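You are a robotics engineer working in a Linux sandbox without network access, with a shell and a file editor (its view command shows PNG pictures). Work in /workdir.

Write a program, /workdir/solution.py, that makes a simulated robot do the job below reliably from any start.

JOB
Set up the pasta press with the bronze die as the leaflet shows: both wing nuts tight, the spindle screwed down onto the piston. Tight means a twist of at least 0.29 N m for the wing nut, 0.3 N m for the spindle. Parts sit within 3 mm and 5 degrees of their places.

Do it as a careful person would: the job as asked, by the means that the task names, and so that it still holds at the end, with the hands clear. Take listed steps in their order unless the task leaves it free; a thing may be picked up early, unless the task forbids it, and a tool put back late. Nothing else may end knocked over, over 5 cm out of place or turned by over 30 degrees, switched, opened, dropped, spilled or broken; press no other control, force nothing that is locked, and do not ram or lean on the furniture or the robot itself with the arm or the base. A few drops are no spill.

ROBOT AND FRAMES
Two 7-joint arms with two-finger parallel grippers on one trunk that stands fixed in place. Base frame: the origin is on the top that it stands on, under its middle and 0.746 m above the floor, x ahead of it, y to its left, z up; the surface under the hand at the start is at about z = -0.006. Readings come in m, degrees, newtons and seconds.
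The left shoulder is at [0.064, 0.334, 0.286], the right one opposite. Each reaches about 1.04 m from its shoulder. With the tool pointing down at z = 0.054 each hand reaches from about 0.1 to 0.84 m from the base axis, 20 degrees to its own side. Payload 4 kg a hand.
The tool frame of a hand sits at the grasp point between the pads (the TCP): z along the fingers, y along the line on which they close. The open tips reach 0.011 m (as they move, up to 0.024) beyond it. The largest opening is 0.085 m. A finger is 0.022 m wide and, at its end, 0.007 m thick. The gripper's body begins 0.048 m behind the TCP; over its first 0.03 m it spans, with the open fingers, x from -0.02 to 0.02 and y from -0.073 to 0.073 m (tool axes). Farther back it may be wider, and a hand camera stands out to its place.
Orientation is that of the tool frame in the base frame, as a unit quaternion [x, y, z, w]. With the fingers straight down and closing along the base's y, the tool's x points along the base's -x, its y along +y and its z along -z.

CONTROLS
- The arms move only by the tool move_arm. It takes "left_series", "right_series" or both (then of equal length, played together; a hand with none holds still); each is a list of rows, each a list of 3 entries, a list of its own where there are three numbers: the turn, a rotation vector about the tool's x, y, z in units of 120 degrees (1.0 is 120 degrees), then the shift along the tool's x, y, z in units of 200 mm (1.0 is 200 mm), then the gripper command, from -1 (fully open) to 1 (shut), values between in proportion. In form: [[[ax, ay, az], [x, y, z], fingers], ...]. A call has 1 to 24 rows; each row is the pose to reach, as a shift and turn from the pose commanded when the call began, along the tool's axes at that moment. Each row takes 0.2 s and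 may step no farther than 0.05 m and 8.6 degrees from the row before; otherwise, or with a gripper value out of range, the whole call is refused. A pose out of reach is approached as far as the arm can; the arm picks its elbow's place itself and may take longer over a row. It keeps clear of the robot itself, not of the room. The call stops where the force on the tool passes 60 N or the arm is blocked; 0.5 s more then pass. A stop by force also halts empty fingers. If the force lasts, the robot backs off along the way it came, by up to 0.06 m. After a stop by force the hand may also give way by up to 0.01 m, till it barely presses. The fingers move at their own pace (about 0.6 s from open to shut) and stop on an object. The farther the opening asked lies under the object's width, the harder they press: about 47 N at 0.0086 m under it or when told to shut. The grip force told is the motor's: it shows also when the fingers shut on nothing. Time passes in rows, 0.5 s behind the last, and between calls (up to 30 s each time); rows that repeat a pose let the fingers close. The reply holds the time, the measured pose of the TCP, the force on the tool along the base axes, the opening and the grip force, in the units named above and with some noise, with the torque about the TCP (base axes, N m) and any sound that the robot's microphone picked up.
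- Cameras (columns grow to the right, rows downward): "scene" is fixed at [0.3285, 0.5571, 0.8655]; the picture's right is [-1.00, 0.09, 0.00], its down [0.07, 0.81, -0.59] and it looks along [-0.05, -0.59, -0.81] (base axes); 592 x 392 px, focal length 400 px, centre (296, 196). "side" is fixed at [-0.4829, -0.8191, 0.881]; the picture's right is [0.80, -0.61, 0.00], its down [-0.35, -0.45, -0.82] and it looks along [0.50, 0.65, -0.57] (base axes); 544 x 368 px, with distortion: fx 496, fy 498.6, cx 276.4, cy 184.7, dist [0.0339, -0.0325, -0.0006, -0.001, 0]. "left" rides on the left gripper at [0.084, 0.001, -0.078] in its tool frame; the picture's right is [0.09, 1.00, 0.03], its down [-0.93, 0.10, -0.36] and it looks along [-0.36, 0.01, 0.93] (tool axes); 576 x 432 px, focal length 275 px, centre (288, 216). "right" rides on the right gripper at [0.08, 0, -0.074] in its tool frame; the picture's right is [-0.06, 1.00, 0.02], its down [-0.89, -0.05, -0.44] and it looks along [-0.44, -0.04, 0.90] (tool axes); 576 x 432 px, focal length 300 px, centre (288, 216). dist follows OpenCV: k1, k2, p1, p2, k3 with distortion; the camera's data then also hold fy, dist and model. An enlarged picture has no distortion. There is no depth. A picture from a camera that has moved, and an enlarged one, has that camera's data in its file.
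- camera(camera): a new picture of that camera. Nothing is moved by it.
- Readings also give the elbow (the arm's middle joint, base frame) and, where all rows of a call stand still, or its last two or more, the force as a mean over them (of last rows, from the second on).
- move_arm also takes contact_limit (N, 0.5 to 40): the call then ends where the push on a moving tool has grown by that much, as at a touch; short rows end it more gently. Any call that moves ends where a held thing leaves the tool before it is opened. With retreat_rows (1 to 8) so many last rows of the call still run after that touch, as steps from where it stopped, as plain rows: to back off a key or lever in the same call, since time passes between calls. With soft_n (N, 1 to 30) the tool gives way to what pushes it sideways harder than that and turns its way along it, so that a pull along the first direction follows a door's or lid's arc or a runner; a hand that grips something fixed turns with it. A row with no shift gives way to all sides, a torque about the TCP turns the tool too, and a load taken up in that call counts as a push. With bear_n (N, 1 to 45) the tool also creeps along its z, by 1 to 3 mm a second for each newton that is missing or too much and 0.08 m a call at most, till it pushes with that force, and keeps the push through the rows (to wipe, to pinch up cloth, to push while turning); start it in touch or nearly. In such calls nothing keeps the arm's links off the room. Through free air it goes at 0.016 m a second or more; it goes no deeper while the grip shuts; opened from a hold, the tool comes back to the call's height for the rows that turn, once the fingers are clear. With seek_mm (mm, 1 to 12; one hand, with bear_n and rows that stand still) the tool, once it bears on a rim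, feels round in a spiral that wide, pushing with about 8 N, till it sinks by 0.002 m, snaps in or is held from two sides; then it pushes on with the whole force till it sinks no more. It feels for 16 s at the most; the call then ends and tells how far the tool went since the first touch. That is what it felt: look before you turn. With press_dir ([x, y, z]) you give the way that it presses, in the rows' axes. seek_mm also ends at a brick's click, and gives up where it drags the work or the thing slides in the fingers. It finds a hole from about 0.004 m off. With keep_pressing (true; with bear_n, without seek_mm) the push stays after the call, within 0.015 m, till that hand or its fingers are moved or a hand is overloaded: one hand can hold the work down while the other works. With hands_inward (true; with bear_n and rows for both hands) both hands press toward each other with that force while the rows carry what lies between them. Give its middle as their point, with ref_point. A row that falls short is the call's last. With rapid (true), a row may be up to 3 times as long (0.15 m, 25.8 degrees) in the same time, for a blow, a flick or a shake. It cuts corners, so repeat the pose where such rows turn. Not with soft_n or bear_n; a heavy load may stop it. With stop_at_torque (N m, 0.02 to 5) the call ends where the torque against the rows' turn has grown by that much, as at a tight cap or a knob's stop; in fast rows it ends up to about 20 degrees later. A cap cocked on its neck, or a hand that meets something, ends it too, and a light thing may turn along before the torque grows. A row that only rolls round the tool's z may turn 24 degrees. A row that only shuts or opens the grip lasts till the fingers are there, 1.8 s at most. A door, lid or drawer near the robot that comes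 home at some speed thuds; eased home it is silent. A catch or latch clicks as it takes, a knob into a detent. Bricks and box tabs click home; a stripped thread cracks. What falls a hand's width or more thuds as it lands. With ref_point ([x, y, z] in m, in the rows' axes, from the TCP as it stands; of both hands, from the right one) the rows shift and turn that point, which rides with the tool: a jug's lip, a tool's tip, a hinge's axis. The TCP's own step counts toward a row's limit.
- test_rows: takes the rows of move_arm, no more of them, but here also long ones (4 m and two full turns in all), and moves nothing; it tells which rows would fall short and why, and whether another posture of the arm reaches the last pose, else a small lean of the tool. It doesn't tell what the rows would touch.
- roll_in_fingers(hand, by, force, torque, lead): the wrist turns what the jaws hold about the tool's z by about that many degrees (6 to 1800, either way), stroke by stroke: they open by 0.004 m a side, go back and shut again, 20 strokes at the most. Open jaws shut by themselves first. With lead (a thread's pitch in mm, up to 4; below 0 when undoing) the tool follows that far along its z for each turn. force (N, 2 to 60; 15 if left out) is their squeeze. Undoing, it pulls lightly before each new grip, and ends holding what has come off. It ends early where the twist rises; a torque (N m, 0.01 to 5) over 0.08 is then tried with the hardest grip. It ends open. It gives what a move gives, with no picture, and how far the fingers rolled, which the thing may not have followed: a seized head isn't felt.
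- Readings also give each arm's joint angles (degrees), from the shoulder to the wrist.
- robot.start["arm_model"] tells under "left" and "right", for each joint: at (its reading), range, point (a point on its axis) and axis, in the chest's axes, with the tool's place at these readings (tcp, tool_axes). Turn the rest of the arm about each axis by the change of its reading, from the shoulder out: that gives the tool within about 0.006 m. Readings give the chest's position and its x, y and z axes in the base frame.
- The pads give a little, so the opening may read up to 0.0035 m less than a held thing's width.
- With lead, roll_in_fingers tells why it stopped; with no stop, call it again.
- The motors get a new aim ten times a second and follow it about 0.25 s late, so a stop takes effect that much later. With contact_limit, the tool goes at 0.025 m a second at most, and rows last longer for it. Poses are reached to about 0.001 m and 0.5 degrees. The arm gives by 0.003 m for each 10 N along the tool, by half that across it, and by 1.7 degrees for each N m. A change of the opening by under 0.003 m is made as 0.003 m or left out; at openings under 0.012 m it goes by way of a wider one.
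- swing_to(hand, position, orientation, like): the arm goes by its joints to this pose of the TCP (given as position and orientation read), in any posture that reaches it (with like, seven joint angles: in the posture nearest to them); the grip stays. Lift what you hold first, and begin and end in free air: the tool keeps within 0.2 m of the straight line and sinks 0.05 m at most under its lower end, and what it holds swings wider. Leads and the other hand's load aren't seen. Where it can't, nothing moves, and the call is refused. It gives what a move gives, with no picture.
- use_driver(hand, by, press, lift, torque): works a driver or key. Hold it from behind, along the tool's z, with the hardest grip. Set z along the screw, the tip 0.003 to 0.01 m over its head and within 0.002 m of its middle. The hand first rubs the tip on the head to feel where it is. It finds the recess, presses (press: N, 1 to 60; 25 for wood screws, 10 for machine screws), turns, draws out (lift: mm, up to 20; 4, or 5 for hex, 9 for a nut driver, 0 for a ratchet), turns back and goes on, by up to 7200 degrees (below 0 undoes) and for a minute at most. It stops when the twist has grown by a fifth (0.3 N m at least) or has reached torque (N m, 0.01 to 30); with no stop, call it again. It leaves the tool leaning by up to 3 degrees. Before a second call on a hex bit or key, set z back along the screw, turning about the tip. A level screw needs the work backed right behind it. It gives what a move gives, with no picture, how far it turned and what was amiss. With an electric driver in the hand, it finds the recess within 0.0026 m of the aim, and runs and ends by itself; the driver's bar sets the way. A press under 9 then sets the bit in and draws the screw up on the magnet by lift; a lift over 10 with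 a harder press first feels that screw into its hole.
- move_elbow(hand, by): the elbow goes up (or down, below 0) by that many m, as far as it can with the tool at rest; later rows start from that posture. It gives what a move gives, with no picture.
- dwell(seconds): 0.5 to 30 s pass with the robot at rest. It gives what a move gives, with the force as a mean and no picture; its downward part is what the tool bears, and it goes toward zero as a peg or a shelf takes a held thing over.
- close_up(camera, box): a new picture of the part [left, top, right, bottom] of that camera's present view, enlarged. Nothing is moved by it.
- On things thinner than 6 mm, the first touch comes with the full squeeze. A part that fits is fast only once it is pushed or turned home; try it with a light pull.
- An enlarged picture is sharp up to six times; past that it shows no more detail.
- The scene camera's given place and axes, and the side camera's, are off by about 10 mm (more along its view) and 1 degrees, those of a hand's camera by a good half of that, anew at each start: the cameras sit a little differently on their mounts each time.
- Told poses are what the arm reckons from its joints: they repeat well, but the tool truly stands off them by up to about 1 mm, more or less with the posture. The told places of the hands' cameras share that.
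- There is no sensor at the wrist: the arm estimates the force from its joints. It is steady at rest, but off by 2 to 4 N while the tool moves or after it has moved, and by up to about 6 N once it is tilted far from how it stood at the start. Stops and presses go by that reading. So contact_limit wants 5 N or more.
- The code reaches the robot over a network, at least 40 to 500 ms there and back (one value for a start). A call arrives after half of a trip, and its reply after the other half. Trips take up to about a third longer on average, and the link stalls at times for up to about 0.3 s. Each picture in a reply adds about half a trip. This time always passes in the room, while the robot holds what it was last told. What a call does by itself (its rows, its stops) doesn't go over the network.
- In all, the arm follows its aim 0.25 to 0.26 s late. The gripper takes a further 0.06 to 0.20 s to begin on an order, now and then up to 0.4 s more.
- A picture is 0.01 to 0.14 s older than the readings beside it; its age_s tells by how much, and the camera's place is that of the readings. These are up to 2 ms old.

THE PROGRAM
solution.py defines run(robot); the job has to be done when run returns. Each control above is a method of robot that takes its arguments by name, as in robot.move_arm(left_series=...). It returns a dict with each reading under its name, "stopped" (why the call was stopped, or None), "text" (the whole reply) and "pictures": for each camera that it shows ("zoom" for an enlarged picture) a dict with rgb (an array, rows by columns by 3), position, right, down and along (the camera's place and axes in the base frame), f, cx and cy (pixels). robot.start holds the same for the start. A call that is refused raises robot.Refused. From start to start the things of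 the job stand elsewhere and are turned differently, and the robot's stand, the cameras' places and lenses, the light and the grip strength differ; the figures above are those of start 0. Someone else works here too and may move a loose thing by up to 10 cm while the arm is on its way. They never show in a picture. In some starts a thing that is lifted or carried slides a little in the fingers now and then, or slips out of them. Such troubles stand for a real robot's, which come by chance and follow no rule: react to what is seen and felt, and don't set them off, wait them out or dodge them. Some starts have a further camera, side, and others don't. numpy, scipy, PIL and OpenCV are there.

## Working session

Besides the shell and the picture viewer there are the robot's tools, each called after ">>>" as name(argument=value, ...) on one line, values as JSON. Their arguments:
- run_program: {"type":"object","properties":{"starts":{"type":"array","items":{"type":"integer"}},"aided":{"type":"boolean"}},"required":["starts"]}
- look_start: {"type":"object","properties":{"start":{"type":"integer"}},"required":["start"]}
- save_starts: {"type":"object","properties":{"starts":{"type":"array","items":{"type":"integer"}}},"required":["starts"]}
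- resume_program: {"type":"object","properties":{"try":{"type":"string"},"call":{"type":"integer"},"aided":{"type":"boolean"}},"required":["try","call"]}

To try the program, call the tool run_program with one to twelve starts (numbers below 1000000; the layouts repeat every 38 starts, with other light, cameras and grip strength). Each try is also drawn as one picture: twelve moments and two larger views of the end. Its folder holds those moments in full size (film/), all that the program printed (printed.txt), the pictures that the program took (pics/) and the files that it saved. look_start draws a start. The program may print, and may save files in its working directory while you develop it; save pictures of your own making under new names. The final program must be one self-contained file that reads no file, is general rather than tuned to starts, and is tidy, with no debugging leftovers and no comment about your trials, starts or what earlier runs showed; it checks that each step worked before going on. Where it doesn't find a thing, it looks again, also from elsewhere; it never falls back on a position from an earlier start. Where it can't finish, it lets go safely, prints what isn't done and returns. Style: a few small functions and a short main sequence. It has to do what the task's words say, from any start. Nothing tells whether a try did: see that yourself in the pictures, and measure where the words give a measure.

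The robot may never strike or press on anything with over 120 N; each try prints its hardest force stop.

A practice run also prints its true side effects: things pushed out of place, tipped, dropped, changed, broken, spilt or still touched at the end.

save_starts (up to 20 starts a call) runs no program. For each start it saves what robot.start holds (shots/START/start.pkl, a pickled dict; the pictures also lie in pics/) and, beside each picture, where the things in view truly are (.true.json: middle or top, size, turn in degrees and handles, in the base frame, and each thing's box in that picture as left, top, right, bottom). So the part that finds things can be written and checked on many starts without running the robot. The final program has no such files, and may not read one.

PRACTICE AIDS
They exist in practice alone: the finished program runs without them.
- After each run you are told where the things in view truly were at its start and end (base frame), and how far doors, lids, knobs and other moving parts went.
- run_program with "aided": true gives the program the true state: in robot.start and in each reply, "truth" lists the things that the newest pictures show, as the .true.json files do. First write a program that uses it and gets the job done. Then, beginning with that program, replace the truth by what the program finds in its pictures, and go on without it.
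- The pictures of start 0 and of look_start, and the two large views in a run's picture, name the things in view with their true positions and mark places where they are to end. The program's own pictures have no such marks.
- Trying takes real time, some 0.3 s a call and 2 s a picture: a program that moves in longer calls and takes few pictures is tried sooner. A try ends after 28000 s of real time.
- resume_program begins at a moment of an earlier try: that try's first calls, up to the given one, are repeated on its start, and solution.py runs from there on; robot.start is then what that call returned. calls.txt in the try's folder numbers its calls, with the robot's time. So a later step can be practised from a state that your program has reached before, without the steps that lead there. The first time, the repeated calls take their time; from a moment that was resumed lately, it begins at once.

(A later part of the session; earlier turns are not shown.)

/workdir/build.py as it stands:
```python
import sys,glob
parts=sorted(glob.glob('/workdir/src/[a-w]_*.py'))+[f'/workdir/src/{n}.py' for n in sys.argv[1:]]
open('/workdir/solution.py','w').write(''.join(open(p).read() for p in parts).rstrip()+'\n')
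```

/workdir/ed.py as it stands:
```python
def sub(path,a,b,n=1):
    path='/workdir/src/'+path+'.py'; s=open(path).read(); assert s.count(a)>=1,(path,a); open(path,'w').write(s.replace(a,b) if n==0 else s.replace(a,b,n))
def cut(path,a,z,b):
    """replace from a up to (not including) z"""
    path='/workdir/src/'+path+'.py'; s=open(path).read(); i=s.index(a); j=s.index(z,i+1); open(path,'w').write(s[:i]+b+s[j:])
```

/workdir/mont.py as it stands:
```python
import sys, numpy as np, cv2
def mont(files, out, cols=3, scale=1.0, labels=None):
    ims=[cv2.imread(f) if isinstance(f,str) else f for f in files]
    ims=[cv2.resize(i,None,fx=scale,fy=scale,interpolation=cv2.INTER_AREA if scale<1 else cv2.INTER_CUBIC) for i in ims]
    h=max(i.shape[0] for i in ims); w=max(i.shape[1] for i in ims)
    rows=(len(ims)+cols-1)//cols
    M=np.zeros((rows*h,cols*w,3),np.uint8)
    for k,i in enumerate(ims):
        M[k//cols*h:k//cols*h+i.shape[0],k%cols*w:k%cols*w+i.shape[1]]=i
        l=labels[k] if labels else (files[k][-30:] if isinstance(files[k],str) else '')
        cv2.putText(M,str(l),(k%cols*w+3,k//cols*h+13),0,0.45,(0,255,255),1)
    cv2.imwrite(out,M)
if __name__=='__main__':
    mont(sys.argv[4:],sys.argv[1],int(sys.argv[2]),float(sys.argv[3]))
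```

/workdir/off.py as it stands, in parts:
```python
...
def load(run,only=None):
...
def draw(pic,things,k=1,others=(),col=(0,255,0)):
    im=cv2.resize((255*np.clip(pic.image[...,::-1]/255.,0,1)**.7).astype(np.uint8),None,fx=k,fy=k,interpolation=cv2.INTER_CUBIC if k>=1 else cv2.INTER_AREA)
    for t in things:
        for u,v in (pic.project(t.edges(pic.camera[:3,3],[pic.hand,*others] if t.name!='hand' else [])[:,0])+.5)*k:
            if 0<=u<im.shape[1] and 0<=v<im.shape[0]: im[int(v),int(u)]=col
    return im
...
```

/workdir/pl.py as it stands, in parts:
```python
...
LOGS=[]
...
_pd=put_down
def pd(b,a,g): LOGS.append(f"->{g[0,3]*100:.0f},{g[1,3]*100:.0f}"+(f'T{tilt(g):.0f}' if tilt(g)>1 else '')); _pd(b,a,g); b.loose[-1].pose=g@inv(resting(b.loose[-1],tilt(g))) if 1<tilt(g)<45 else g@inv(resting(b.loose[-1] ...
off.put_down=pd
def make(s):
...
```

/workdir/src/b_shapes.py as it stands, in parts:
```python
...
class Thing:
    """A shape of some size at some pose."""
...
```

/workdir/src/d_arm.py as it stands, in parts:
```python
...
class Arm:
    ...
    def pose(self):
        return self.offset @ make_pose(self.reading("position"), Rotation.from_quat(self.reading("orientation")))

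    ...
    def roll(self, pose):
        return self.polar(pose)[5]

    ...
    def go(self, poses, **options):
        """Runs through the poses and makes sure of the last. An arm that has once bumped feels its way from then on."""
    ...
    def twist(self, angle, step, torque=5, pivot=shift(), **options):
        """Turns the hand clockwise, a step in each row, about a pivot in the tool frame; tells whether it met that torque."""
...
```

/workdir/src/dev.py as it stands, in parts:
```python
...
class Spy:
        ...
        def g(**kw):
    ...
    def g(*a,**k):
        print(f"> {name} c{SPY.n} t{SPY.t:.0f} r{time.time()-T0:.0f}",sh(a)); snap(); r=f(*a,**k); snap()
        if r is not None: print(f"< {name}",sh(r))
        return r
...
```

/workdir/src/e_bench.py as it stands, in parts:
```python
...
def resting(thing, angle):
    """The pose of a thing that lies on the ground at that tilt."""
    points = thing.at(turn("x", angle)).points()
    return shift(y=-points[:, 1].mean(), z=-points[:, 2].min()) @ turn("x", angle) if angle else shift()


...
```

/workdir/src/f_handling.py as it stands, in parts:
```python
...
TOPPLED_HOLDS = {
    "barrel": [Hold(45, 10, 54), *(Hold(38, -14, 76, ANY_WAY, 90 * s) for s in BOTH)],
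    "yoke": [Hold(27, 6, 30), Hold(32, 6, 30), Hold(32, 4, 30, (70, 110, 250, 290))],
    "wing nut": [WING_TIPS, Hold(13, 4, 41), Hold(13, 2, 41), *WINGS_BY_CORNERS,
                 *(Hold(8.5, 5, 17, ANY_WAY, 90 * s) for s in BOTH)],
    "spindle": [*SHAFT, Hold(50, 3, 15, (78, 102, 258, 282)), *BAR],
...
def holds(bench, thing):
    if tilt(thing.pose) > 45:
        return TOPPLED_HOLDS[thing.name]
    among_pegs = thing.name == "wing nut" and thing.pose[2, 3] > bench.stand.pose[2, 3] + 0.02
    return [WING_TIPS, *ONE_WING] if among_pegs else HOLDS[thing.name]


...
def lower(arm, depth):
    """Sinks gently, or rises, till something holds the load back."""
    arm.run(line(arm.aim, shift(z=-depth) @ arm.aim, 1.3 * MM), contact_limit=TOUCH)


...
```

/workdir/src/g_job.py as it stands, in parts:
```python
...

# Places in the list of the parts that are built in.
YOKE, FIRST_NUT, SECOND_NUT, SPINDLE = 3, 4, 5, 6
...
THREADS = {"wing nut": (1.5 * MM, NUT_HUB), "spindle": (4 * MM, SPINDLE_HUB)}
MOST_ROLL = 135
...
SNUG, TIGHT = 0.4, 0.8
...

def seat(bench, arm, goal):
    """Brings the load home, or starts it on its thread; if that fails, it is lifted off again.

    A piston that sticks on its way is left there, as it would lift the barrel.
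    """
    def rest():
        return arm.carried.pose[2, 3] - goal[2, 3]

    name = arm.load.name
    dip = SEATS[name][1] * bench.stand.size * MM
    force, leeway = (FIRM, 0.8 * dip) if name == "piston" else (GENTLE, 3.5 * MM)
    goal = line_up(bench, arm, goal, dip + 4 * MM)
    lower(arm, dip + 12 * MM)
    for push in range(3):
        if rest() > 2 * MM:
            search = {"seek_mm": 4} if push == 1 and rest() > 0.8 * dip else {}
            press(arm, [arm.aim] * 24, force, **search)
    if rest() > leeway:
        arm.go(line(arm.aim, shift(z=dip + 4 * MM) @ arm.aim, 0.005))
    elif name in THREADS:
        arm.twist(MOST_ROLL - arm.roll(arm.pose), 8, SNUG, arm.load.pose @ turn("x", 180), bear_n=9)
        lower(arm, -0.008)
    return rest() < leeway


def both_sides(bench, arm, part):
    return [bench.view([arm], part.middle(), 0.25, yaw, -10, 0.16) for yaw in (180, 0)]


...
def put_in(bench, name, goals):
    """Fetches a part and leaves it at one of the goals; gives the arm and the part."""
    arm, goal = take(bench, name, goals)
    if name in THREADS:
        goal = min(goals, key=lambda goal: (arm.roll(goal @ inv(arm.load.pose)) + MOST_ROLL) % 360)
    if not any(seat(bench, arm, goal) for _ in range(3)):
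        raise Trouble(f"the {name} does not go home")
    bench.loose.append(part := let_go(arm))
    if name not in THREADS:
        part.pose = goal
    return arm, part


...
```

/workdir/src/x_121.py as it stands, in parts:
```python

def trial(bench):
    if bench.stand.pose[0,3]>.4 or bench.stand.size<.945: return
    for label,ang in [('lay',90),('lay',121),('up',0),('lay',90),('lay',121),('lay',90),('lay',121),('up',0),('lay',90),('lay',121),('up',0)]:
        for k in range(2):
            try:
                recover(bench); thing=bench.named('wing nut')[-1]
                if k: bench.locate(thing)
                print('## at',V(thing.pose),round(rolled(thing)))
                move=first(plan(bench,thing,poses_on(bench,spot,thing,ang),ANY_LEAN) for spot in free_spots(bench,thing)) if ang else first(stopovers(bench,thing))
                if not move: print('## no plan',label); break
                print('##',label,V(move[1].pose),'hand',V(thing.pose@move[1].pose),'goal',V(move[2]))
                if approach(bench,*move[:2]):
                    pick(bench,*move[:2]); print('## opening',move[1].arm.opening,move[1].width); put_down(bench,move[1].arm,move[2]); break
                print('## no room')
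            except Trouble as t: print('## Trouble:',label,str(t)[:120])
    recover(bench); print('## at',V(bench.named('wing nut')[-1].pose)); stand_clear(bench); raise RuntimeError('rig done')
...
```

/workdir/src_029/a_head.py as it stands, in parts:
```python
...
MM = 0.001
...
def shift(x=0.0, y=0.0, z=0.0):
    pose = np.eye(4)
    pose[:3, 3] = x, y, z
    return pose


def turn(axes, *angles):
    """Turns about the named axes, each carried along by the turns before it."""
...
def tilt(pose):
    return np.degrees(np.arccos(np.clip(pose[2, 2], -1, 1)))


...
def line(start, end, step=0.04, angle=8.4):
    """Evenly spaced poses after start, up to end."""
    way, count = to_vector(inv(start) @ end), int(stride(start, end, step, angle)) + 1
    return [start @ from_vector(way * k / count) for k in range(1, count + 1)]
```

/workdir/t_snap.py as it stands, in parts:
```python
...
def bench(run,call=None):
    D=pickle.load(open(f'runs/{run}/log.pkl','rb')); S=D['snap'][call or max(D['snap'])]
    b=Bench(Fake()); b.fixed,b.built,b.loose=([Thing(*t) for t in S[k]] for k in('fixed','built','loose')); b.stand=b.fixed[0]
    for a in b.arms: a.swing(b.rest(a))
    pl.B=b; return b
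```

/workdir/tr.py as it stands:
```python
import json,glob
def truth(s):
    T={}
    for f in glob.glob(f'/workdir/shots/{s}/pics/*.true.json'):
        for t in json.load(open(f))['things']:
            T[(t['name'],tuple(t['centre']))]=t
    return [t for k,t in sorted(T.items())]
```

```bash
cd /workdir && python3 - <<'E'
from off import *
arms,P=load('074_start34',[111,112,113,114,157,159]); ims=[]
for n in [111,112,113,114,157,159]:
    f=[f for f in load.fits if n in f['pics']][-1]; ims.append(draw(P[n],[Thing(*f['out'])] if n in(111,157) else [],.8))
mont(ims,'v/a.png',3,1,['111','112','113','114','157','159'])
E
grep -n -E "^[<>] seat|^< let_go|contact_limit': 8\} .*stopped in row|'bear_n': 9|stand p\[[0-9]*\]|not seated" runs/074_start34/printed.txt | sed -n '/w40/,$p' | cut -c1-170 | head -50; grep -l "not seated" runs/0[5-7]*/printed.txt
```

```text
665:   c326 t442 r {'contact_limit': 8} [480.1 -275.0 33.4 yaw 89.8 tilt 165.0] F[-0.3, -2.3, -0.1] T[0.4, 0.12, 0.22] w40.5 g66.7 stopped in row 7 (right hand): the forc
667:< let_go wing nut[480.3 -270.8 -0.2 yaw -180.0 tilt 0.3]
685:> seat c340 t457 r612   [475.8 -39.5 146.1 yaw -110.4 tilt 0.0]
704:   fit#524 stand p[91] q=0.67 [529.5 -44.8 -1.3 yaw 174.6 tilt 0.0] moved [-0.1 -0.2  0. ] s=0.966
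705:   c348 t468 r {'contact_limit': 8} [474.4 -39.3 179.6 yaw 159.3 tilt 179.1] F[-1.5, 0.2, -0.7] T[0.19, -0.16, 0.13] w40.5 g72.4 stopped in row 9 (right hand): the fo
706:   c349 t472 r {'stop_at_torque': 0.4, 'bear_n': 9} [476.0 -39.2 179.3 yaw 25.4 tilt 179.2] F[-3.3, -1.2, 7.4] T[-0.2, 0.21, 0.19] w40.5 g72.1  
707:   c350 t476 r {'stop_at_torque': 0.4, 'bear_n': 9} [475.0 -40.4 178.8 yaw -100.2 tilt 179.3] F[-3.9, -2.8, 8.1] T[0.4, 0.17, 0.17] w40.5 g73.1  
709:< seat True
712:< let_go wing nut[475.3 -38.8 145.0 yaw -10.0 tilt 0.3]
885:   c502 t744 r {'contact_limit': 8} [469.5 -293.2 33.8 yaw 89.4 tilt 152.5] F[0.1, -5.3, 1.1] T[0.8, 0.34, 0.14] w3.9 g68.5 stopped in row 8 (right hand): the force o
887:< let_go wing nut[470.1 -270.3 -1.0 yaw 90.2 tilt 0.2]
905:> seat c516 t761 r967   [583.5 -49.7 146.1 yaw -110.4 tilt 0.0]
924:   fit#672 stand p[112] q=0.00 [529.7 -44.6 -1.3 yaw 174.6 tilt 0.0] moved [0. 0. 0.] s=0.966
925:   c525 t775 r {'contact_limit': 8} [583.8 -49.8 181.0 yaw 159.7 tilt 179.7] F[0.0, -1.4, -1.3] T[0.29, 0.14, 0.15] w40.5 g67.0 stopped in row 10 (right hand): the fo
926:   c526 t779 r {'stop_at_torque': 0.4, 'bear_n': 9} [582.3 -50.6 180.7 yaw 26.5 tilt 179.6] F[-3.1, -2.5, 8.0] T[0.11, 0.53, 0.08] w40.5 g67.5  
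927:   c527 t783 r {'stop_at_torque': 0.4, 'bear_n': 9} [582.8 -49.3 180.7 yaw -106.9 tilt 179.3] F[-3.8, -2.9, 8.1] T[0.46, 0.07, 0.09] w40.5 g66.7  
929:< seat True
931:< let_go wing nut[584.9 -50.3 149.4 yaw -17.2 tilt 0.8]
941:Trouble: the wing nut is not seated
1594:> seat c622 t943 r1238   [583.5 -49.7 146.1 yaw -110.4 tilt 0.0]
1613:   fit#1288 stand p[158] q=0.00 [529.7 -44.6 -1.3 yaw 174.6 tilt 0.0] moved [0. 0. 0.] s=0.966
1614:   c631 t959 r {'contact_limit': 8} [583.8 -50.2 180.8 yaw 159.1 tilt 179.3] F[-0.7, -1.5, 0.4] T[0.23, 0.02, 0.15] w40.5 g71.3 stopped in row 8 (right hand): the fo
1615:   c632 t963 r {'stop_at_torque': 0.4, 'bear_n': 9} [582.9 -50.4 180.7 yaw 26.1 tilt 179.5] F[-5.2, -5.8, 10.5] T[0.34, 0.43, 0.11] w40.5 g72.1  
1616:   c633 t967 r {'stop_at_torque': 0.4, 'bear_n': 9} [583.3 -49.3 180.5 yaw -107.0 tilt 179.5] F[-4.7, -2.6, 7.6] T[0.42, 0.04, 0.1] w40.5 g71.7  
1618:< seat True
1620:< let_go wing nut[585.0 -48.8 149.1 yaw -16.7 tilt 0.4]
1630:Trouble: the wing nut is not seated
2009:> seat c686 t1062 r1410   [583.5 -49.7 146.1 yaw -110.4 tilt 0.0]
2028:   fit#1664 stand p[187] q=0.00 [529.7 -44.6 -1.3 yaw 174.6 tilt 0.0] moved [0. 0. 0.] s=0.966
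2029:   c695 t1079 r {'contact_limit': 8} [582.9 -49.8 179.4 yaw 159.7 tilt 179.1] F[0.9, -3.0, 2.1] T[0.55, 0.3, 0.16] w40.5 g66.1 stopped in row 8 (right hand): the for
2030:   c696 t1083 r {'stop_at_torque': 0.4, 'bear_n': 9} [583.3 -49.9 178.9 yaw 26.2 tilt 179.1] F[-2.1, -1.2, 7.7] T[0.02, 0.25, 0.03] w40.5 g65.9  
2031:   c697 t1089 r {'stop_at_torque': 0.4, 'bear_n': 9} [582.8 -50.3 178.2 yaw -106.8 tilt 179.2] F[-3.1, -4.0, 9.9] T[0.56, 0.29, 0.0] w40.5 g65.6  
2033:< seat True
2035:< let_go wing nut[582.8 -50.0 144.9 yaw -17.0 tilt 0.0]
2451:   c997 t1618 r {'contact_limit': 8} [493.4 -293.2 33.7 yaw -45.0 tilt 175.2] F[0.0, -1.5, -1.4] T[0.31, -0.05, 0.12] w14.7 g72.5 stopped in row 5 (right hand): the 
2453:< let_go spindle[525.5 -325.7 12.8 yaw -135.5 tilt 87.4]
2548:   c1039 t1676 r {'contact_limit': 8} [480.3 -299.3 53.5 yaw 90.9 tilt 120.9] F[-1.1, -5.9, 1.4] T[0.63, 0.3, -0.14] w14.7 g67.1 stopped in row 8 (right hand): the f
2550:< let_go spindle[480.2 -280.1 -2.0 yaw 170.6 tilt 0.1]
2568:> seat c1053 t1696 r2245   [529.7 -44.6 156.2 yaw -20.4 tilt 0.0]
2587:   fit#2058 stand p[239] q=0.84 [529.3 -44.7 -1.3 yaw 174.6 tilt 0.0] moved [-0.3 -0.1  0. ] s=0.966
2589:   c1063 t1716 r {'stop_at_torque': 0.4, 'bear_n': 9} [529.6 -44.5 242.8 yaw 24.2 tilt 179.3] F[-4.6, -3.3, 6.1] T[0.0, -0.04, 0.17] w25.3 g65.3  
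2590:   c1064 t1720 r {'stop_at_torque': 0.4, 'bear_n': 9} [529.3 -44.4 241.4 yaw -103.4 tilt 179.5] F[-0.3, -1.9, 6.4] T[0.73, 0.44, 0.18] w25.3 g65.2  
2592:< seat True
2595:< let_go spindle[529.0 -43.2 148.2 yaw 76.3 tilt 0.4]
runs/053_start42/printed.txt
runs/074_start34/printed.txt
```

View /workdir/v/a.png

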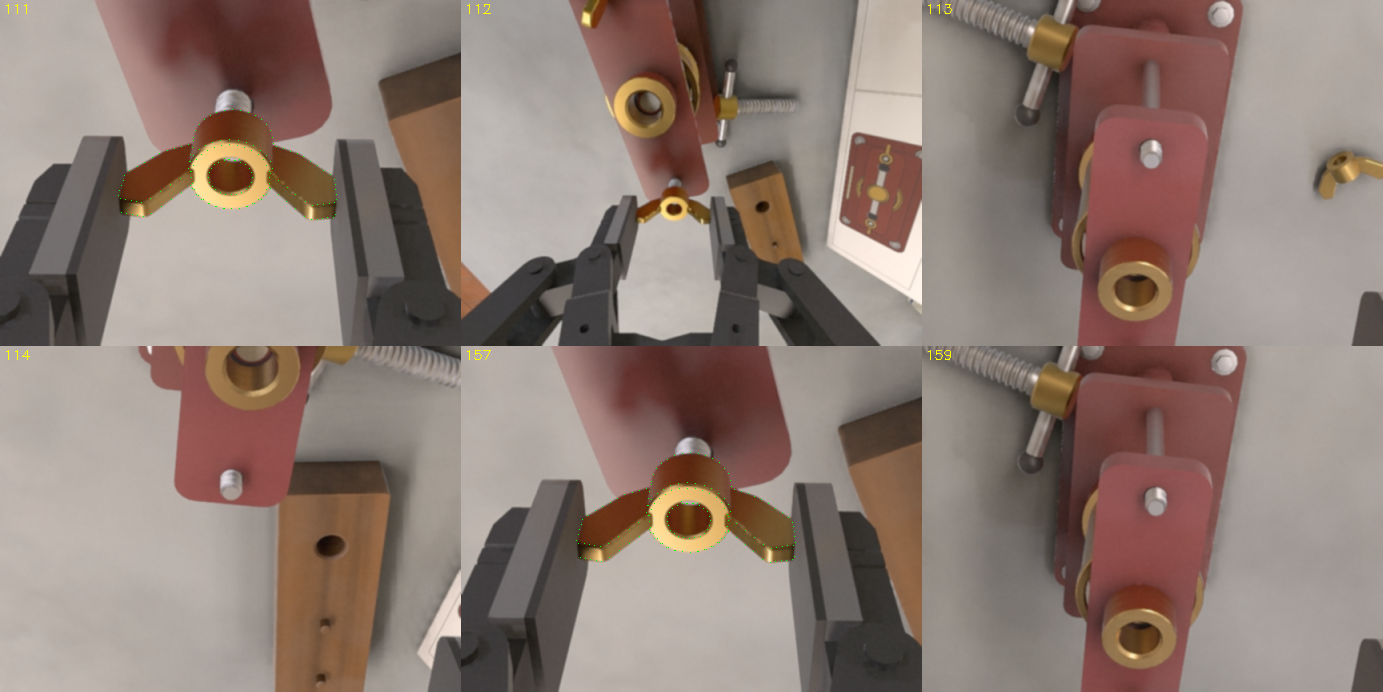

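```bash
cd /workdir; cat > t_seat.py <<'E'
import re,glob,sys,numpy as np
num=r'\[(-?[\d.]+) (-?[\d.]+) (-?[\d.]+) yaw'
for f in sorted(glob.glob(f'runs/{sys.argv[1]}*/printed.txt')):
    t=open(f).read()
    for m in re.finditer(r'> seat .*?< seat \w+',t,re.S):
        b=m[0]
        if "'bear_n': 9" not in b or b.count('> seat')>1: continue
        name='nut' if 'wing nut' in b else 'spi'; g=np.array(re.search(num,b).groups(),float)
        q=re.findall(r'stand p\[\d+\] q=([\d.]+).*moved (\[.*?\])',b)[-1]; C=[l for l in b.split('\n') if re.match(r'\s+c\d+',l)]
        P=np.array([re.search(num,l).groups() for l in C],float); F=[eval(re.search(r' F(\[.*?\])',l)[1])[2] for l in C]
        print(f[5:-12],name,'q',q[0],q[1],'z',(P[:,2]-P[0,2])[1:].round(1),'xy',(P[-1]-P[0])[:2].round(1),'F',F[-3:],b[-5:])
E
python3 t_seat.py '0[67][478]'
```

```text
067_start101 nut q 0.00 [0. 0. 0.] z [-1.8 -2.1 -2.1] xy [-0.3  0.4] F [8.9, 7.1, -0.7]  True
067_start101 spi q 0.78 [ 0.2 -0.1  0. ] z [-2.3 -2.8 -2.8] xy [0.2 0.3] F [7.6, 6.9, -2.6]  True
067_start102 nut q 0.79 [ 0.5 -0.5  0. ] z [-0.9 -1.2 -1.1] xy [-12.4  10.1] F [8.4, 8.7, 1.4]  True
067_start102 nut q 0.76 [-0.1 -0.2  0. ] z [-0.8 -1.1 -1.1] xy [-0.3  0.2] F [7.8, 7.2, 1.7]  True
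067_start102 spi q 0.80 [ 0.2 -0.7  0. ] z [-2.2 -3.  -3. ] xy [-0.7 -0.4] F [6.7, 7.8, -0.3]  True
067_start135 nut q 0.86 [-0.  -0.2  0. ] z [-0.6 -0.8 -0.8] xy [-0.3  0.4] F [5.4, 5.5, 0.0]  True
067_start135 nut q 0.00 [0. 0. 0.] z [-0.6 -0.8 -0.8] xy [ 0.4 -0.6] F [8.7, 7.9, 1.9]  True
067_start135 spi q 0.78 [-0.1 -0.1  0. ] z [-2.1 -2.8 -2.8] xy [-0.3  0.4] F [6.8, 5.7, -1.8]  True
067_start153 nut q 0.72 [-0.4 -0.   0. ] z [-0.5 -0.8 -0.8] xy [ 0.1 -0.2] F [6.6, 8.7, 0.0]  True
067_start153 nut q 0.79 [0.1 0.5 0. ] z [-0.8 -1.1 -1.1] xy [ 0.8 -0.6] F [6.1, 10.5, 4.0]  True
067_start153 spi q 0.73 [-0.3  0.1  0. ] z [-2.1 -2.9 -2.9] xy [-0.3  0. ] F [6.8, 4.7, -4.1]  True
067_start155 nut q 0.78 [0.1 0.1 0. ] z [-0.4 -0.7 -0.7] xy [-0.3  0.1] F [7.7, 7.8, 0.5]  True
067_start155 nut q 0.86 [ 0.2 -0.2  0. ] z [-0.5 -1.  -1. ] xy [-0.6 -0.1] F [10.3, 10.0, 1.9]  True
067_start155 spi q 0.84 [0.  0.1 0. ] z [-1.9 -3.  -3. ] xy [0.9 0.1] F [7.6, 7.4, -3.9]  True
067_start160 nut q 0.76 [0.3 0.3 0. ] z [-0.7 -1.  -1. ] xy [ 0.  -0.7] F [8.9, 8.5, 0.8]  True
067_start160 nut q 0.81 [ 0.2 -0.2  0. ] z [-0.6 -0.9 -0.8] xy [-0.3  0.1] F [7.2, 7.6, -0.7]  True
067_start160 spi q 0.74 [ 0.2 -0.1  0. ] z [-2.  -2.9 -2.9] xy [-0.7  0.1] F [5.2, 4.9, -4.1]  True
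067_start164 nut q 0.82 [-0.3  0.   0. ] z [-0.6 -0.9 -0.9] xy [ 0.6 -0.6] F [7.8, 9.3, 1.0]  True
067_start164 nut q 0.80 [0.3 0.3 0. ] z [-0.6 -0.8 -0.8] xy [-0.1 -0.6] F [7.4, 9.9, 0.3]  True
067_start164 spi q 0.86 [0.2 0.1 0. ] z [-2.  -2.9 -2.9] xy [-0.2  0.3] F [7.8, 6.7, -3.7]  True
067_start99 nut q 0.80 [-0.5 -0.1  0. ] z [-0.9 -1.1 -1. ] xy [ 0.7 -0.8] F [8.8, 9.5, 0.4]  True
067_start99 nut q 0.77 [0.  0.9 0. ] z [-0.9 -0.8  4.7] xy [-0.7  2.1] F [6.5, 8.4, -0.6] False
067_start99 nut q 0.78 [0.1 0.8 0. ] z [-1.1 -1.3 -1.3] xy [ 0.5 -0.7] F [9.6, 5.7, 0.0]  True
067_start99 spi q 0.76 [-0.5  0.8  0. ] z [-2.2 -2.9 -2.9] xy [ 0.7 -1. ] F [7.9, 9.6, -0.4]  True
068_start114 nut q 0.80 [-0.3  0.2  0. ] z [-0.7 -1.1 -1.1] xy [0.9 0.8] F [11.2, 9.6, 1.2]  True
068_start114 nut q 0.57 [0.6 0.5 0. ] z [-0.7 -1.1 -1.1] xy [0.7 0.3] F [8.5, 7.0, -0.3]  True
068_start114 spi q 0.74 [-0.1  0.1  0. ] z [-1.4 -2.8 -2.8] xy [-0.8  0.9] F [5.9, 6.1, -9.0]  True
068_start119 nut q 0.78 [ 1.4 -0.6  0. ] z [-1.1 -1.  -2.2 -3.  -2.9] xy [-2.9  0.6] F [8.5, 8.0, -4.7]  True
068_start119 nut q 0.79 [-0.9  0.3  0. ] z [-0.7 -1.5 -1.5] xy [ 1.3 -1.8] F [7.8, 8.8, -0.9]  True
068_start119 spi q 0.76 [ 0.  -0.6  0. ] z [-1.6 -3.3 -3.2] xy [-0.5 -0.2] F [6.7, 6.0, -7.5]  True
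068_start126 nut q 0.83 [0. 0. 0.] z [-0.5 -1.  -1. ] xy [-0.4  1. ] F [9.6, 10.3, -2.1]  True
068_start126 nut q 0.83 [0.  0.1 0. ] z [-0.4 -1.1 -1.1] xy [-1.  -0.1] F [8.3, 8.9, -2.6]  True
068_start126 spi q 0.76 [0.1 0.  0. ] z [-1.5 -2.8 -2.8] xy [1.1 0.6] F [5.7, 5.4, -1.7]  True
068_start131 nut q 0.79 [-0.8 -0.2  0. ] z [-0.5 -0.9 -0.9] xy [0.2 0.4] F [9.0, 9.3, 0.0]  True
068_start131 nut q 0.76 [-0.7  0.1  0. ] z [-1.  -1.5 -1.5] xy [ 1.1 -0.4] F [9.3, 8.4, -0.4]  True
068_start131 spi q 0.77 [-0.1  0.3  0. ] z [-1.5 -3.1 -3.1] xy [-0.1  0.2] F [8.1, 5.2, -3.4]  True
074_start33 nut q 0.81 [-0.1 -0.2  0. ] z [-0.4 -1.  -0.9] xy [ 0.3 -0.7] F [8.8, 10.4, -7.6]  True
074_start33 nut q 0.00 [0. 0. 0.] z [-0.6 -1.4 -1.3] xy [ 0.3 -1.5] F [9.5, 8.2, -7.1]  True
074_start33 spi q 0.81 [ 0.  -0.2  0. ] z [-1.7 -3.2 -3.2] xy [-0.8  0.5] F [8.2, 6.2, -8.7]  True
074_start34 nut q 0.67 [-0.1 -0.2  0. ] z [-0.3 -0.8 -0.8] xy [ 0.6 -1.1] F [7.4, 8.1, -6.9]  True
074_start34 nut q 0.00 [0. 0. 0.] z [-0.3 -0.3  2. ] xy [ 0.6 -0.6] F [8.0, 8.1, -1.4]  True
074_start34 nut q 0.00 [0. 0. 0.] z [-0.1 -0.3  1.9] xy [0.9 1. ] F [10.5, 7.6, -1.6]  True
074_start34 nut q 0.00 [0. 0. 0.] z [-0.5 -1.2 -1.2] xy [-0.1 -0.5] F [7.7, 9.9, -2.0]  True
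074_start34 spi q 0.84 [-0.3 -0.1  0. ] z [-1.5 -2.9 -2.9] xy [-0.5 -0.1] F [6.1, 6.4, -5.8]  True
074_start35 nut q 0.76 [0.2 0.  0. ] z [-0.5 -0.7 -0.7] xy [-0.4 -0.1] F [10.1, 7.9, 0.4]  True
074_start35 nut q 0.80 [0.6 0.4 0. ] z [-0.3 -0.2 -1.1 -1.6 -1.5] xy [-0.8 -0.5] F [7.5, 8.5, -0.7]  True
074_start35 spi q 0.77 [0.  0.2 0. ] z [-1.4 -2.8 -2.8] xy [-1.   0.8] F [5.1, 8.2, -2.5]  True
```

```bash
cd /workdir && export OMP_NUM_THREADS=1 && python3 - <<'E'
from ed import *
sub('g_job','''def seat(bench, arm, goal):''','''def start_thread(arm):
    """Turns the load onto its thread under a light push; tells whether it then holds against a light pull."""
    arm.twist(MOST_ROLL - arm.roll(arm.pose), 8, SNUG, arm.load.pose @ turn("x", 180), bear_n=9)
    height = arm.pose[2, 3]
    lower(arm, -0.008)
    return arm.pose[2, 3] < height + 0.6 * MM


def seat(bench, arm, goal):''')
cut('g_job','    if rest() > leeway:','def both_sides','''    if rest() < leeway and (name not in THREADS or start_thread(arm)):
        return True
    arm.go(line(arm.aim, shift(z=dip + 4 * MM) @ arm.aim, 0.005))
    return False


''')
sub('g_job','''    if not any(seat(bench, arm, goal) for _ in range(3)):''','''    if not any(seat(bench, arm, shift(x * MM, y * MM) @ goal) for x, y in AIMS):''')
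sub('g_job','''# Places in the list''','''# Where a part is aimed, round its seat, at one try after the other.
AIMS = [(0, 0), (-1, 0), (0.5, 0.9), (0.5, -0.9)]

# Places in the list''')
s=open('/workdir/src/x_121.py').read()
s=s.replace("def trial(bench):\n","_holds=holds; LAY=[0]\ndef holds(bench,thing): return TOPPLED_HOLDS['wing nut'] if LAY[0] and thing.pose[2,3]<bench.stand.pose[2,3]+.025 else _holds(bench,thing)\ndef trial(bench):\n")
s=s.replace("for label,ang in [('lay',90),","for label,ang in [('up',0),('lay',90),").replace("                move=first","                LAY[0]=ang; move=first")
open('/workdir/src/x_121.py','w').write(s)
E
cat > t_rig.py <<'E'
from pl import *
import pl
pl.B=b=make(int(sys.argv[1])); exec(open('src/x_121.py').read(),off.__dict__)
try: off.trial(b)
except RuntimeError: print(LOGS)
E
(timeout 500 python3 t_rig.py 36 > /tmp/r36 & timeout 500 python3 t_rig.py 29 > /tmp/r29; wait); grep -v -e opening -e '## at' /tmp/r36 /tmp/r29 | cut -c1-180
```

```text
/tmp/r36:## up [0.0 0.0 33.6 yaw 90.0 tilt 180.0] hand [244.0 -230.0 61.6 yaw -42.0 tilt 180.0] goal [380.0 -120.0 -6.0 yaw -150.0 tilt 0.0]
/tmp/r36:## no plan lay
/tmp/r36:## no plan lay
/tmp/r36:## up [-0.0 -0.0 33.6 yaw -90.0 tilt 180.0] hand [380.0 -120.0 27.6 yaw 120.0 tilt 180.0] goal [160.0 0.0 -6.0 yaw 150.0 tilt 0.0]
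/tmp/r36:## no plan lay
/tmp/r36:## no plan lay
/tmp/r36:## no plan lay
/tmp/r36:## no plan lay
/tmp/r36:## up [-0.0 -0.0 33.6 yaw -90.0 tilt 180.0] hand [160.0 0.0 27.6 yaw 60.0 tilt 180.0] goal [380.0 -120.0 -6.0 yaw 120.0 tilt 0.0]
/tmp/r36:## no plan lay
/tmp/r36:## no plan lay
/tmp/r36:## up [-0.0 -0.0 33.6 yaw -90.0 tilt 180.0] hand [380.0 -120.0 27.6 yaw 30.0 tilt 180.0] goal [160.0 0.0 -6.0 yaw 150.0 tilt 0.0]
/tmp/r36:['l0w41', '->38,-12', 'r0w41', '->16,0', 'r0w41', '->38,-12', 'r0w41', '->16,0']
/tmp/r29:## up [0.0 0.0 33.7 yaw 90.0 tilt 180.0] hand [349.0 -193.0 65.7 yaw 15.0 tilt 180.0] goal [110.0 -150.0 -3.0 yaw 180.0 tilt 0.0]
/tmp/r29:## no plan lay
/tmp/r29:## no plan lay
/tmp/r29:## up [0.0 0.0 33.7 yaw 90.0 tilt 180.0] hand [110.0 -150.0 30.7 yaw -90.0 tilt 180.0] goal [410.0 140.0 -3.0 yaw -120.0 tilt 0.0]
/tmp/r29:## no plan lay
/tmp/r29:## no plan lay
/tmp/r29:## no plan lay
/tmp/r29:## no plan lay
/tmp/r29:## up [0.0 0.0 33.7 yaw 90.0 tilt 180.0] hand [410.0 140.0 30.7 yaw -30.0 tilt 180.0] goal [110.0 -150.0 -3.0 yaw 180.0 tilt 0.0]
/tmp/r29:## no plan lay
/tmp/r29:## no plan lay
/tmp/r29:## up [0.0 0.0 33.7 yaw 90.0 tilt 180.0] hand [110.0 -150.0 30.7 yaw -90.0 tilt 180.0] goal [410.0 140.0 -3.0 yaw -120.0 tilt 0.0]
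/tmp/r29:['l0w42', '->11,-15', 'l0w42', '->41,14', 'l0w42', '->11,-15', 'l0w42', '->41,14']
```

```bash
cd /workdir && export OMP_NUM_THREADS=1 && python3 - <<'E'
import re
s=open('/workdir/src/x_121.py').read()
s=re.sub(r"for label,ang in \[.*\]:","for label,ang in [('up',0)]+[('lay',60),('lay',121),('up',0),('up',0)]*3:",s)
s=s.replace("                print('## at'","                if label=='up' and tilt(thing.pose)<5 and thing.pose[2,3]<.015 or ang==60 and tilt(thing.pose)>45: break\n                print('## at'",1)
open('/workdir/src/x_121.py','w').write(s)
s=open('/workdir/pl.py').read().replace("if abs(tilt(g)-108)<1 else g","if abs(tilt(g)-108)<1 else g@inv(resting(b.loose[-1],60))@resting(b.loose[-1],90) if abs(tilt(g)-60)<1 else g"); open('/workdir/pl.py','w').write(s)
E
(timeout 550 python3 t_rig.py 36 > /tmp/r36 & timeout 550 python3 t_rig.py 29 > /tmp/r29; wait); grep -v -e opening -e '## at' /tmp/r36 /tmp/r29 | cut -c1-180; python3 build.py dev x_121
```

```text
/tmp/r36:## up [0.0 0.0 33.6 yaw 90.0 tilt 180.0] hand [244.0 -230.0 61.6 yaw -42.0 tilt 180.0] goal [380.0 -120.0 -6.0 yaw -150.0 tilt 0.0]
/tmp/r36:## lay [0.0 6.5 32.1 yaw -90.0 tilt 155.0] hand [383.3 -125.7 26.1 yaw 120.0 tilt 155.0] goal [160.0 -8.5 1.4 yaw 180.0 tilt 60.0]
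/tmp/r36:## lay [0.0 19.8 7.8 yaw -90.0 tilt 75.0] hand [160.0 -2.0 22.3 yaw -90.0 tilt 165.0] goal [384.2 -127.3 7.1 yaw -150.0 tilt 121.0]
/tmp/r36:## up [0.0 17.7 2.8 yaw -90.0 tilt 60.0] hand [378.4 -117.2 20.9 yaw -60.0 tilt 179.0] goal [160.0 9.8 2.5 yaw 0.0 tilt 90.0]
/tmp/r36:## up [0.0 17.4 19.4 yaw -90.0 tilt 110.0] hand [160.0 -9.6 19.9 yaw -90.0 tilt 160.0] goal [381.8 -116.8 -2.8 yaw -30.0 tilt 22.0]
/tmp/r36:## lay [0.0 5.3 32.6 yaw -90.0 tilt 160.0] hand [382.6 -115.4 26.6 yaw -120.0 tilt 160.0] goal [160.0 8.5 1.4 yaw 0.0 tilt 60.0]
/tmp/r36:## lay [0.0 19.8 7.8 yaw -90.0 tilt 75.0] hand [160.0 2.0 22.3 yaw 90.0 tilt 165.0] goal [382.2 -128.1 7.1 yaw -165.0 tilt 121.0]
/tmp/r36:## up [0.0 17.7 2.8 yaw -90.0 tilt 60.0] hand [379.2 -116.9 20.9 yaw -75.0 tilt 179.0] goal [160.0 9.8 2.5 yaw 0.0 tilt 90.0]
/tmp/r36:## up [0.0 17.4 19.4 yaw -90.0 tilt 110.0] hand [160.0 -9.6 19.9 yaw -90.0 tilt 160.0] goal [381.8 -116.8 -2.8 yaw -30.0 tilt 22.0]
/tmp/r36:## lay [0.0 5.3 32.6 yaw -90.0 tilt 160.0] hand [382.6 -115.4 26.6 yaw -120.0 tilt 160.0] goal [160.0 8.5 1.4 yaw 0.0 tilt 60.0]
/tmp/r36:## lay [0.0 19.8 7.8 yaw -90.0 tilt 75.0] hand [160.0 2.0 22.3 yaw 90.0 tilt 165.0] goal [382.2 -128.1 7.1 yaw -165.0 tilt 121.0]
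/tmp/r36:## up [0.0 17.7 2.8 yaw -90.0 tilt 60.0] hand [379.2 -116.9 20.9 yaw -75.0 tilt 179.0] goal [160.0 9.8 2.5 yaw 0.0 tilt 90.0]
/tmp/r36:## up [0.0 17.4 19.4 yaw -90.0 tilt 110.0] hand [160.0 -9.6 19.9 yaw -90.0 tilt 160.0] goal [381.8 -116.8 -2.8 yaw -30.0 tilt 22.0]
/tmp/r36:['l0w41', '->38,-12', 'r25w41', '->16,-1T60', 'l15w41', '->38,-13T121', 'r1w41', '->16,1T90', 'l20w41', '->38,-12T22', 'l20w41', '->16,1T60', 'r15w41', '->38,-13T121', 'r1
/tmp/r29:## up [0.0 0.0 33.7 yaw 90.0 tilt 180.0] hand [349.0 -193.0 65.7 yaw 15.0 tilt 180.0] goal [110.0 -150.0 -3.0 yaw 180.0 tilt 0.0]
/tmp/r29:## lay [0.0 9.8 36.0 yaw 90.0 tilt 175.0] hand [110.0 -159.8 33.0 yaw -90.0 tilt 175.0] goal [405.7 132.5 4.6 yaw 150.0 tilt 60.0]
/tmp/r29:## lay [0.0 19.6 8.1 yaw -90.0 tilt 75.0] hand [409.1 138.4 25.4 yaw -120.0 tilt 165.0] goal [116.0 -156.0 10.4 yaw -135.0 tilt 121.0]
/tmp/r29:## up [0.0 17.6 3.2 yaw -90.0 tilt 60.0] hand [107.7 -147.7 23.9 yaw -45.0 tilt 179.0] goal [417.1 147.1 5.7 yaw -45.0 tilt 90.0]
/tmp/r29:## up [0.0 17.7 18.1 yaw -90.0 tilt 105.0] hand [404.3 134.3 23.4 yaw -135.0 tilt 165.0] goal [113.6 -149.0 0.3 yaw -75.0 tilt 22.0]
/tmp/r29:## lay [0.0 2.6 33.4 yaw 90.0 tilt 170.0] hand [112.6 -149.3 30.4 yaw 15.0 tilt 170.0] goal [405.7 132.5 4.6 yaw 150.0 tilt 60.0]
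/tmp/r29:## lay [0.0 19.6 8.1 yaw -90.0 tilt 75.0] hand [409.1 138.4 25.4 yaw -120.0 tilt 165.0] goal [116.0 -156.0 10.4 yaw -135.0 tilt 121.0]
/tmp/r29:## up [0.0 17.6 3.2 yaw -90.0 tilt 60.0] hand [107.7 -147.7 23.9 yaw -45.0 tilt 179.0] goal [417.1 147.1 5.7 yaw -45.0 tilt 90.0]
/tmp/r29:## up [0.0 17.7 18.1 yaw -90.0 tilt 105.0] hand [404.3 134.3 23.4 yaw -135.0 tilt 165.0] goal [113.6 -149.0 0.3 yaw -75.0 tilt 22.0]
/tmp/r29:## lay [0.0 2.6 33.4 yaw 90.0 tilt 170.0] hand [112.6 -149.3 30.4 yaw 15.0 tilt 170.0] goal [405.7 132.5 4.6 yaw 150.0 tilt 60.0]
/tmp/r29:## lay [0.0 19.6 8.1 yaw -90.0 tilt 75.0] hand [409.1 138.4 25.4 yaw -120.0 tilt 165.0] goal [116.0 -156.0 10.4 yaw -135.0 tilt 121.0]
/tmp/r29:## up [0.0 17.6 3.2 yaw -90.0 tilt 60.0] hand [107.7 -147.7 23.9 yaw -45.0 tilt 179.0] goal [417.1 147.1 5.7 yaw -45.0 tilt 90.0]
/tmp/r29:## up [0.0 17.7 18.1 yaw -90.0 tilt 105.0] hand [404.3 134.3 23.4 yaw -135.0 tilt 165.0] goal [113.6 -149.0 0.3 yaw -75.0 tilt 22.0]
/tmp/r29:['l0w42', '->11,-15', 'l5w42', '->41,13T60', 'l15w42', '->12,-16T121', 'l1w42', '->42,15T90', 'l15w42', '->11,-15T22', 'l10w42', '->41,13T60', 'l15w42', '->12,-16T121', 'l
```

>>> run_program(starts=[36,29,71,72])

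```text
start 36: the program ran to its end; ended at 1163 s after 713 calls; force stops 0; side effects: none; picture: runs/075_start36/film.png
truly, at the start (base frame, m): bronze die middle [0.174, 0.115, 0.001], turned 109.0 degrees; loaded barrel middle [0.318, 0.333, 0.032], turned 103.0 degrees; piston middle [0.458, -0.018, 0.012], turned 14.0 degrees; yoke middle [0.384, 0.12, 0.009], turned 144.0 degrees; wing nut middle [0.244, -0.23, 0.039], turned -132.0 degrees; wing nut middle [0.205, -0.283, 0.039], turned -121.0 degrees; spindle middle [0.432, -0.24, 0.005], turned 107.0 degrees; leaflet middle [0.631, 0.069, 0.137], turned -91.0 degrees; parts block middle [0.232, -0.217, 0.015], turned -95.0 degrees; steel ribbon die middle [0.4, 0.247, 0.001], turned -95.0 degrees; flour bag middle [0.63, -0.379, 0.095]
truly, at the end (base frame, m): bronze die middle [0.174, 0.115, 0.001], turned 109.0 degrees; loaded barrel middle [0.318, 0.333, 0.032], turned 103.0 degrees; piston middle [0.458, -0.018, 0.012], turned 14.0 degrees; yoke middle [0.384, 0.12, 0.009], turned 144.0 degrees; wing nut middle [0.244, -0.23, 0.039], turned -132.0 degrees; wing nut middle [0.398, -0.152, 0.005], turned 20.0 degrees; spindle middle [0.432, -0.24, 0.005], turned 107.0 degrees; flour bag middle [0.63, -0.379, 0.095]; parts block middle [0.232, -0.217, 0.015], turned -95.0 degrees; flour bag middle [0.68, -0.55, 0.095]

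start 29: the program ran to its end; ended at 1573 s after 519 calls; force stops 0; side effects: press nut1 was dropped, not set down; picture: runs/075_start29/film.png
truly, at the start (base frame, m): bronze die middle [0.409, 0.231, 0.005], turned -86.0 degrees; loaded barrel middle [0.108, 0.05, 0.036], turned 4.0 degrees; piston middle [0.375, 0.388, 0.016], turned -169.0 degrees; yoke middle [0.376, 0.025, 0.013], turned -64.0 degrees; wing nut middle [0.349, -0.193, 0.044], turned -75.0 degrees; wing nut middle [0.336, -0.258, 0.044], turned -35.0 degrees; spindle middle [0.203, -0.213, 0.008], turned 5.0 degrees; parts block middle [0.37, -0.18, 0.019], turned -102.0 degrees; leaflet middle [0.575, 0.096, 0.12], turned -94.0 degrees; steel ribbon die middle [0.339, 0.198, 0.005], turned -77.0 degrees; flour bag middle [0.557, -0.393, 0.098], turned -94.0 degrees
truly, at the end (base frame, m): bronze die middle [0.409, 0.231, 0.005], turned -86.0 degrees; loaded barrel middle [0.108, 0.05, 0.036], turned 4.0 degrees; piston middle [0.375, 0.388, 0.016], turned -169.0 degrees; yoke middle [0.376, 0.025, 0.013], turned -64.0 degrees; wing nut middle [0.349, -0.193, 0.044], turned -75.0 degrees; wing nut middle [0.34, -0.004, 0.006], turned -108.0 degrees; spindle middle [0.203, -0.213, 0.008], turned 5.0 degrees; flour bag middle [0.557, -0.393, 0.098], turned -94.0 degrees; flour bag middle [0.542, -0.559, 0.098], turned -137.0 degrees; parts block middle [0.37, -0.18, 0.019], turned -102.0 degrees

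start 71: the program ran to its end; ended at 1678 s after 1000 calls; force stops 0; side effects: none; picture: runs/075_start71/film.png
truly, at the start (base frame, m): bronze die middle [0.548, -0.238, 0.0], turned 22.0 degrees; loaded barrel middle [0.321, 0.098, 0.031], turned -93.0 degrees; piston middle [0.219, 0.178, 0.011], turned -12.0 degrees; yoke middle [0.414, -0.211, 0.008], turned -48.0 degrees; wing nut middle [0.819, -0.09, 0.038], turned -70.0 degrees; wing nut middle [0.855, -0.149, 0.038], turned -36.0 degrees; spindle middle [0.451, 0.073, 0.004], turned 178.0 degrees; leaflet middle [0.575, 0.278, 0.132], turned -4.0 degrees; steel ribbon die middle [0.324, 0.026, 0.0], turned -4.0 degrees
truly, at the end (base frame, m): bronze die middle [0.509, -0.047, 0.051], turned 47.0 degrees; loaded barrel middle [0.509, -0.047, 0.087], turned -123.0 degrees; piston middle [0.51, -0.046, 0.119], turned -57.0 degrees; yoke middle [0.509, -0.047, 0.14], turned -4.0 degrees; wing nut middle [0.565, -0.051, 0.149], turned 139.0 degrees; wing nut middle [0.453, -0.043, 0.149], turned -141.0 degrees; spindle middle [0.509, -0.047, 0.183], turned -141.0 degrees; leaflet middle [0.575, 0.278, 0.132], turned -4.0 degrees; steel ribbon die middle [0.324, 0.026, 0.0], turned -4.0 degrees

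start 72: the program ran to its end; ended at 1655 s after 919 calls; force stops 0; side effects: none; picture: runs/075_start72/film.png
truly, at the start (base frame, m): bronze die middle [0.177, 0.147, 0.005], turned -97.0 degrees; loaded barrel middle [0.443, 0.082, 0.035], turned -94.0 degrees; piston middle [0.22, -0.071, 0.016], turned 108.0 degrees; yoke middle [0.756, -0.169, 0.013], turned -86.0 degrees; wing nut middle [0.757, 0.021, 0.043], turned -60.0 degrees; wing nut middle [0.834, 0.006, 0.043], turned -131.0 degrees; spindle middle [0.588, 0.027, 0.013], turned -18.0 degrees; leaflet middle [0.626, 0.227, 0.14], turned -10.0 degrees; steel ribbon die middle [0.286, 0.039, 0.005], turned -7.0 degrees
truly, at the end (base frame, m): bronze die middle [0.53, -0.045, 0.055], turned -127.0 degrees; loaded barrel middle [0.53, -0.044, 0.089], turned -124.0 degrees; piston middle [0.53, -0.044, 0.12], turned 79.0 degrees; yoke middle [0.529, -0.044, 0.141], turned 174.0 degrees; wing nut middle [0.475, -0.04, 0.149], turned 120.0 degrees; wing nut middle [0.583, -0.05, 0.149], turned 10.0 degrees; spindle middle [0.529, -0.044, 0.182], turned 180.0 degrees; leaflet middle [0.626, 0.227, 0.14], turned -10.0 degrees; steel ribbon die middle [0.286, 0.039, 0.005], turned -7.0 degrees
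```

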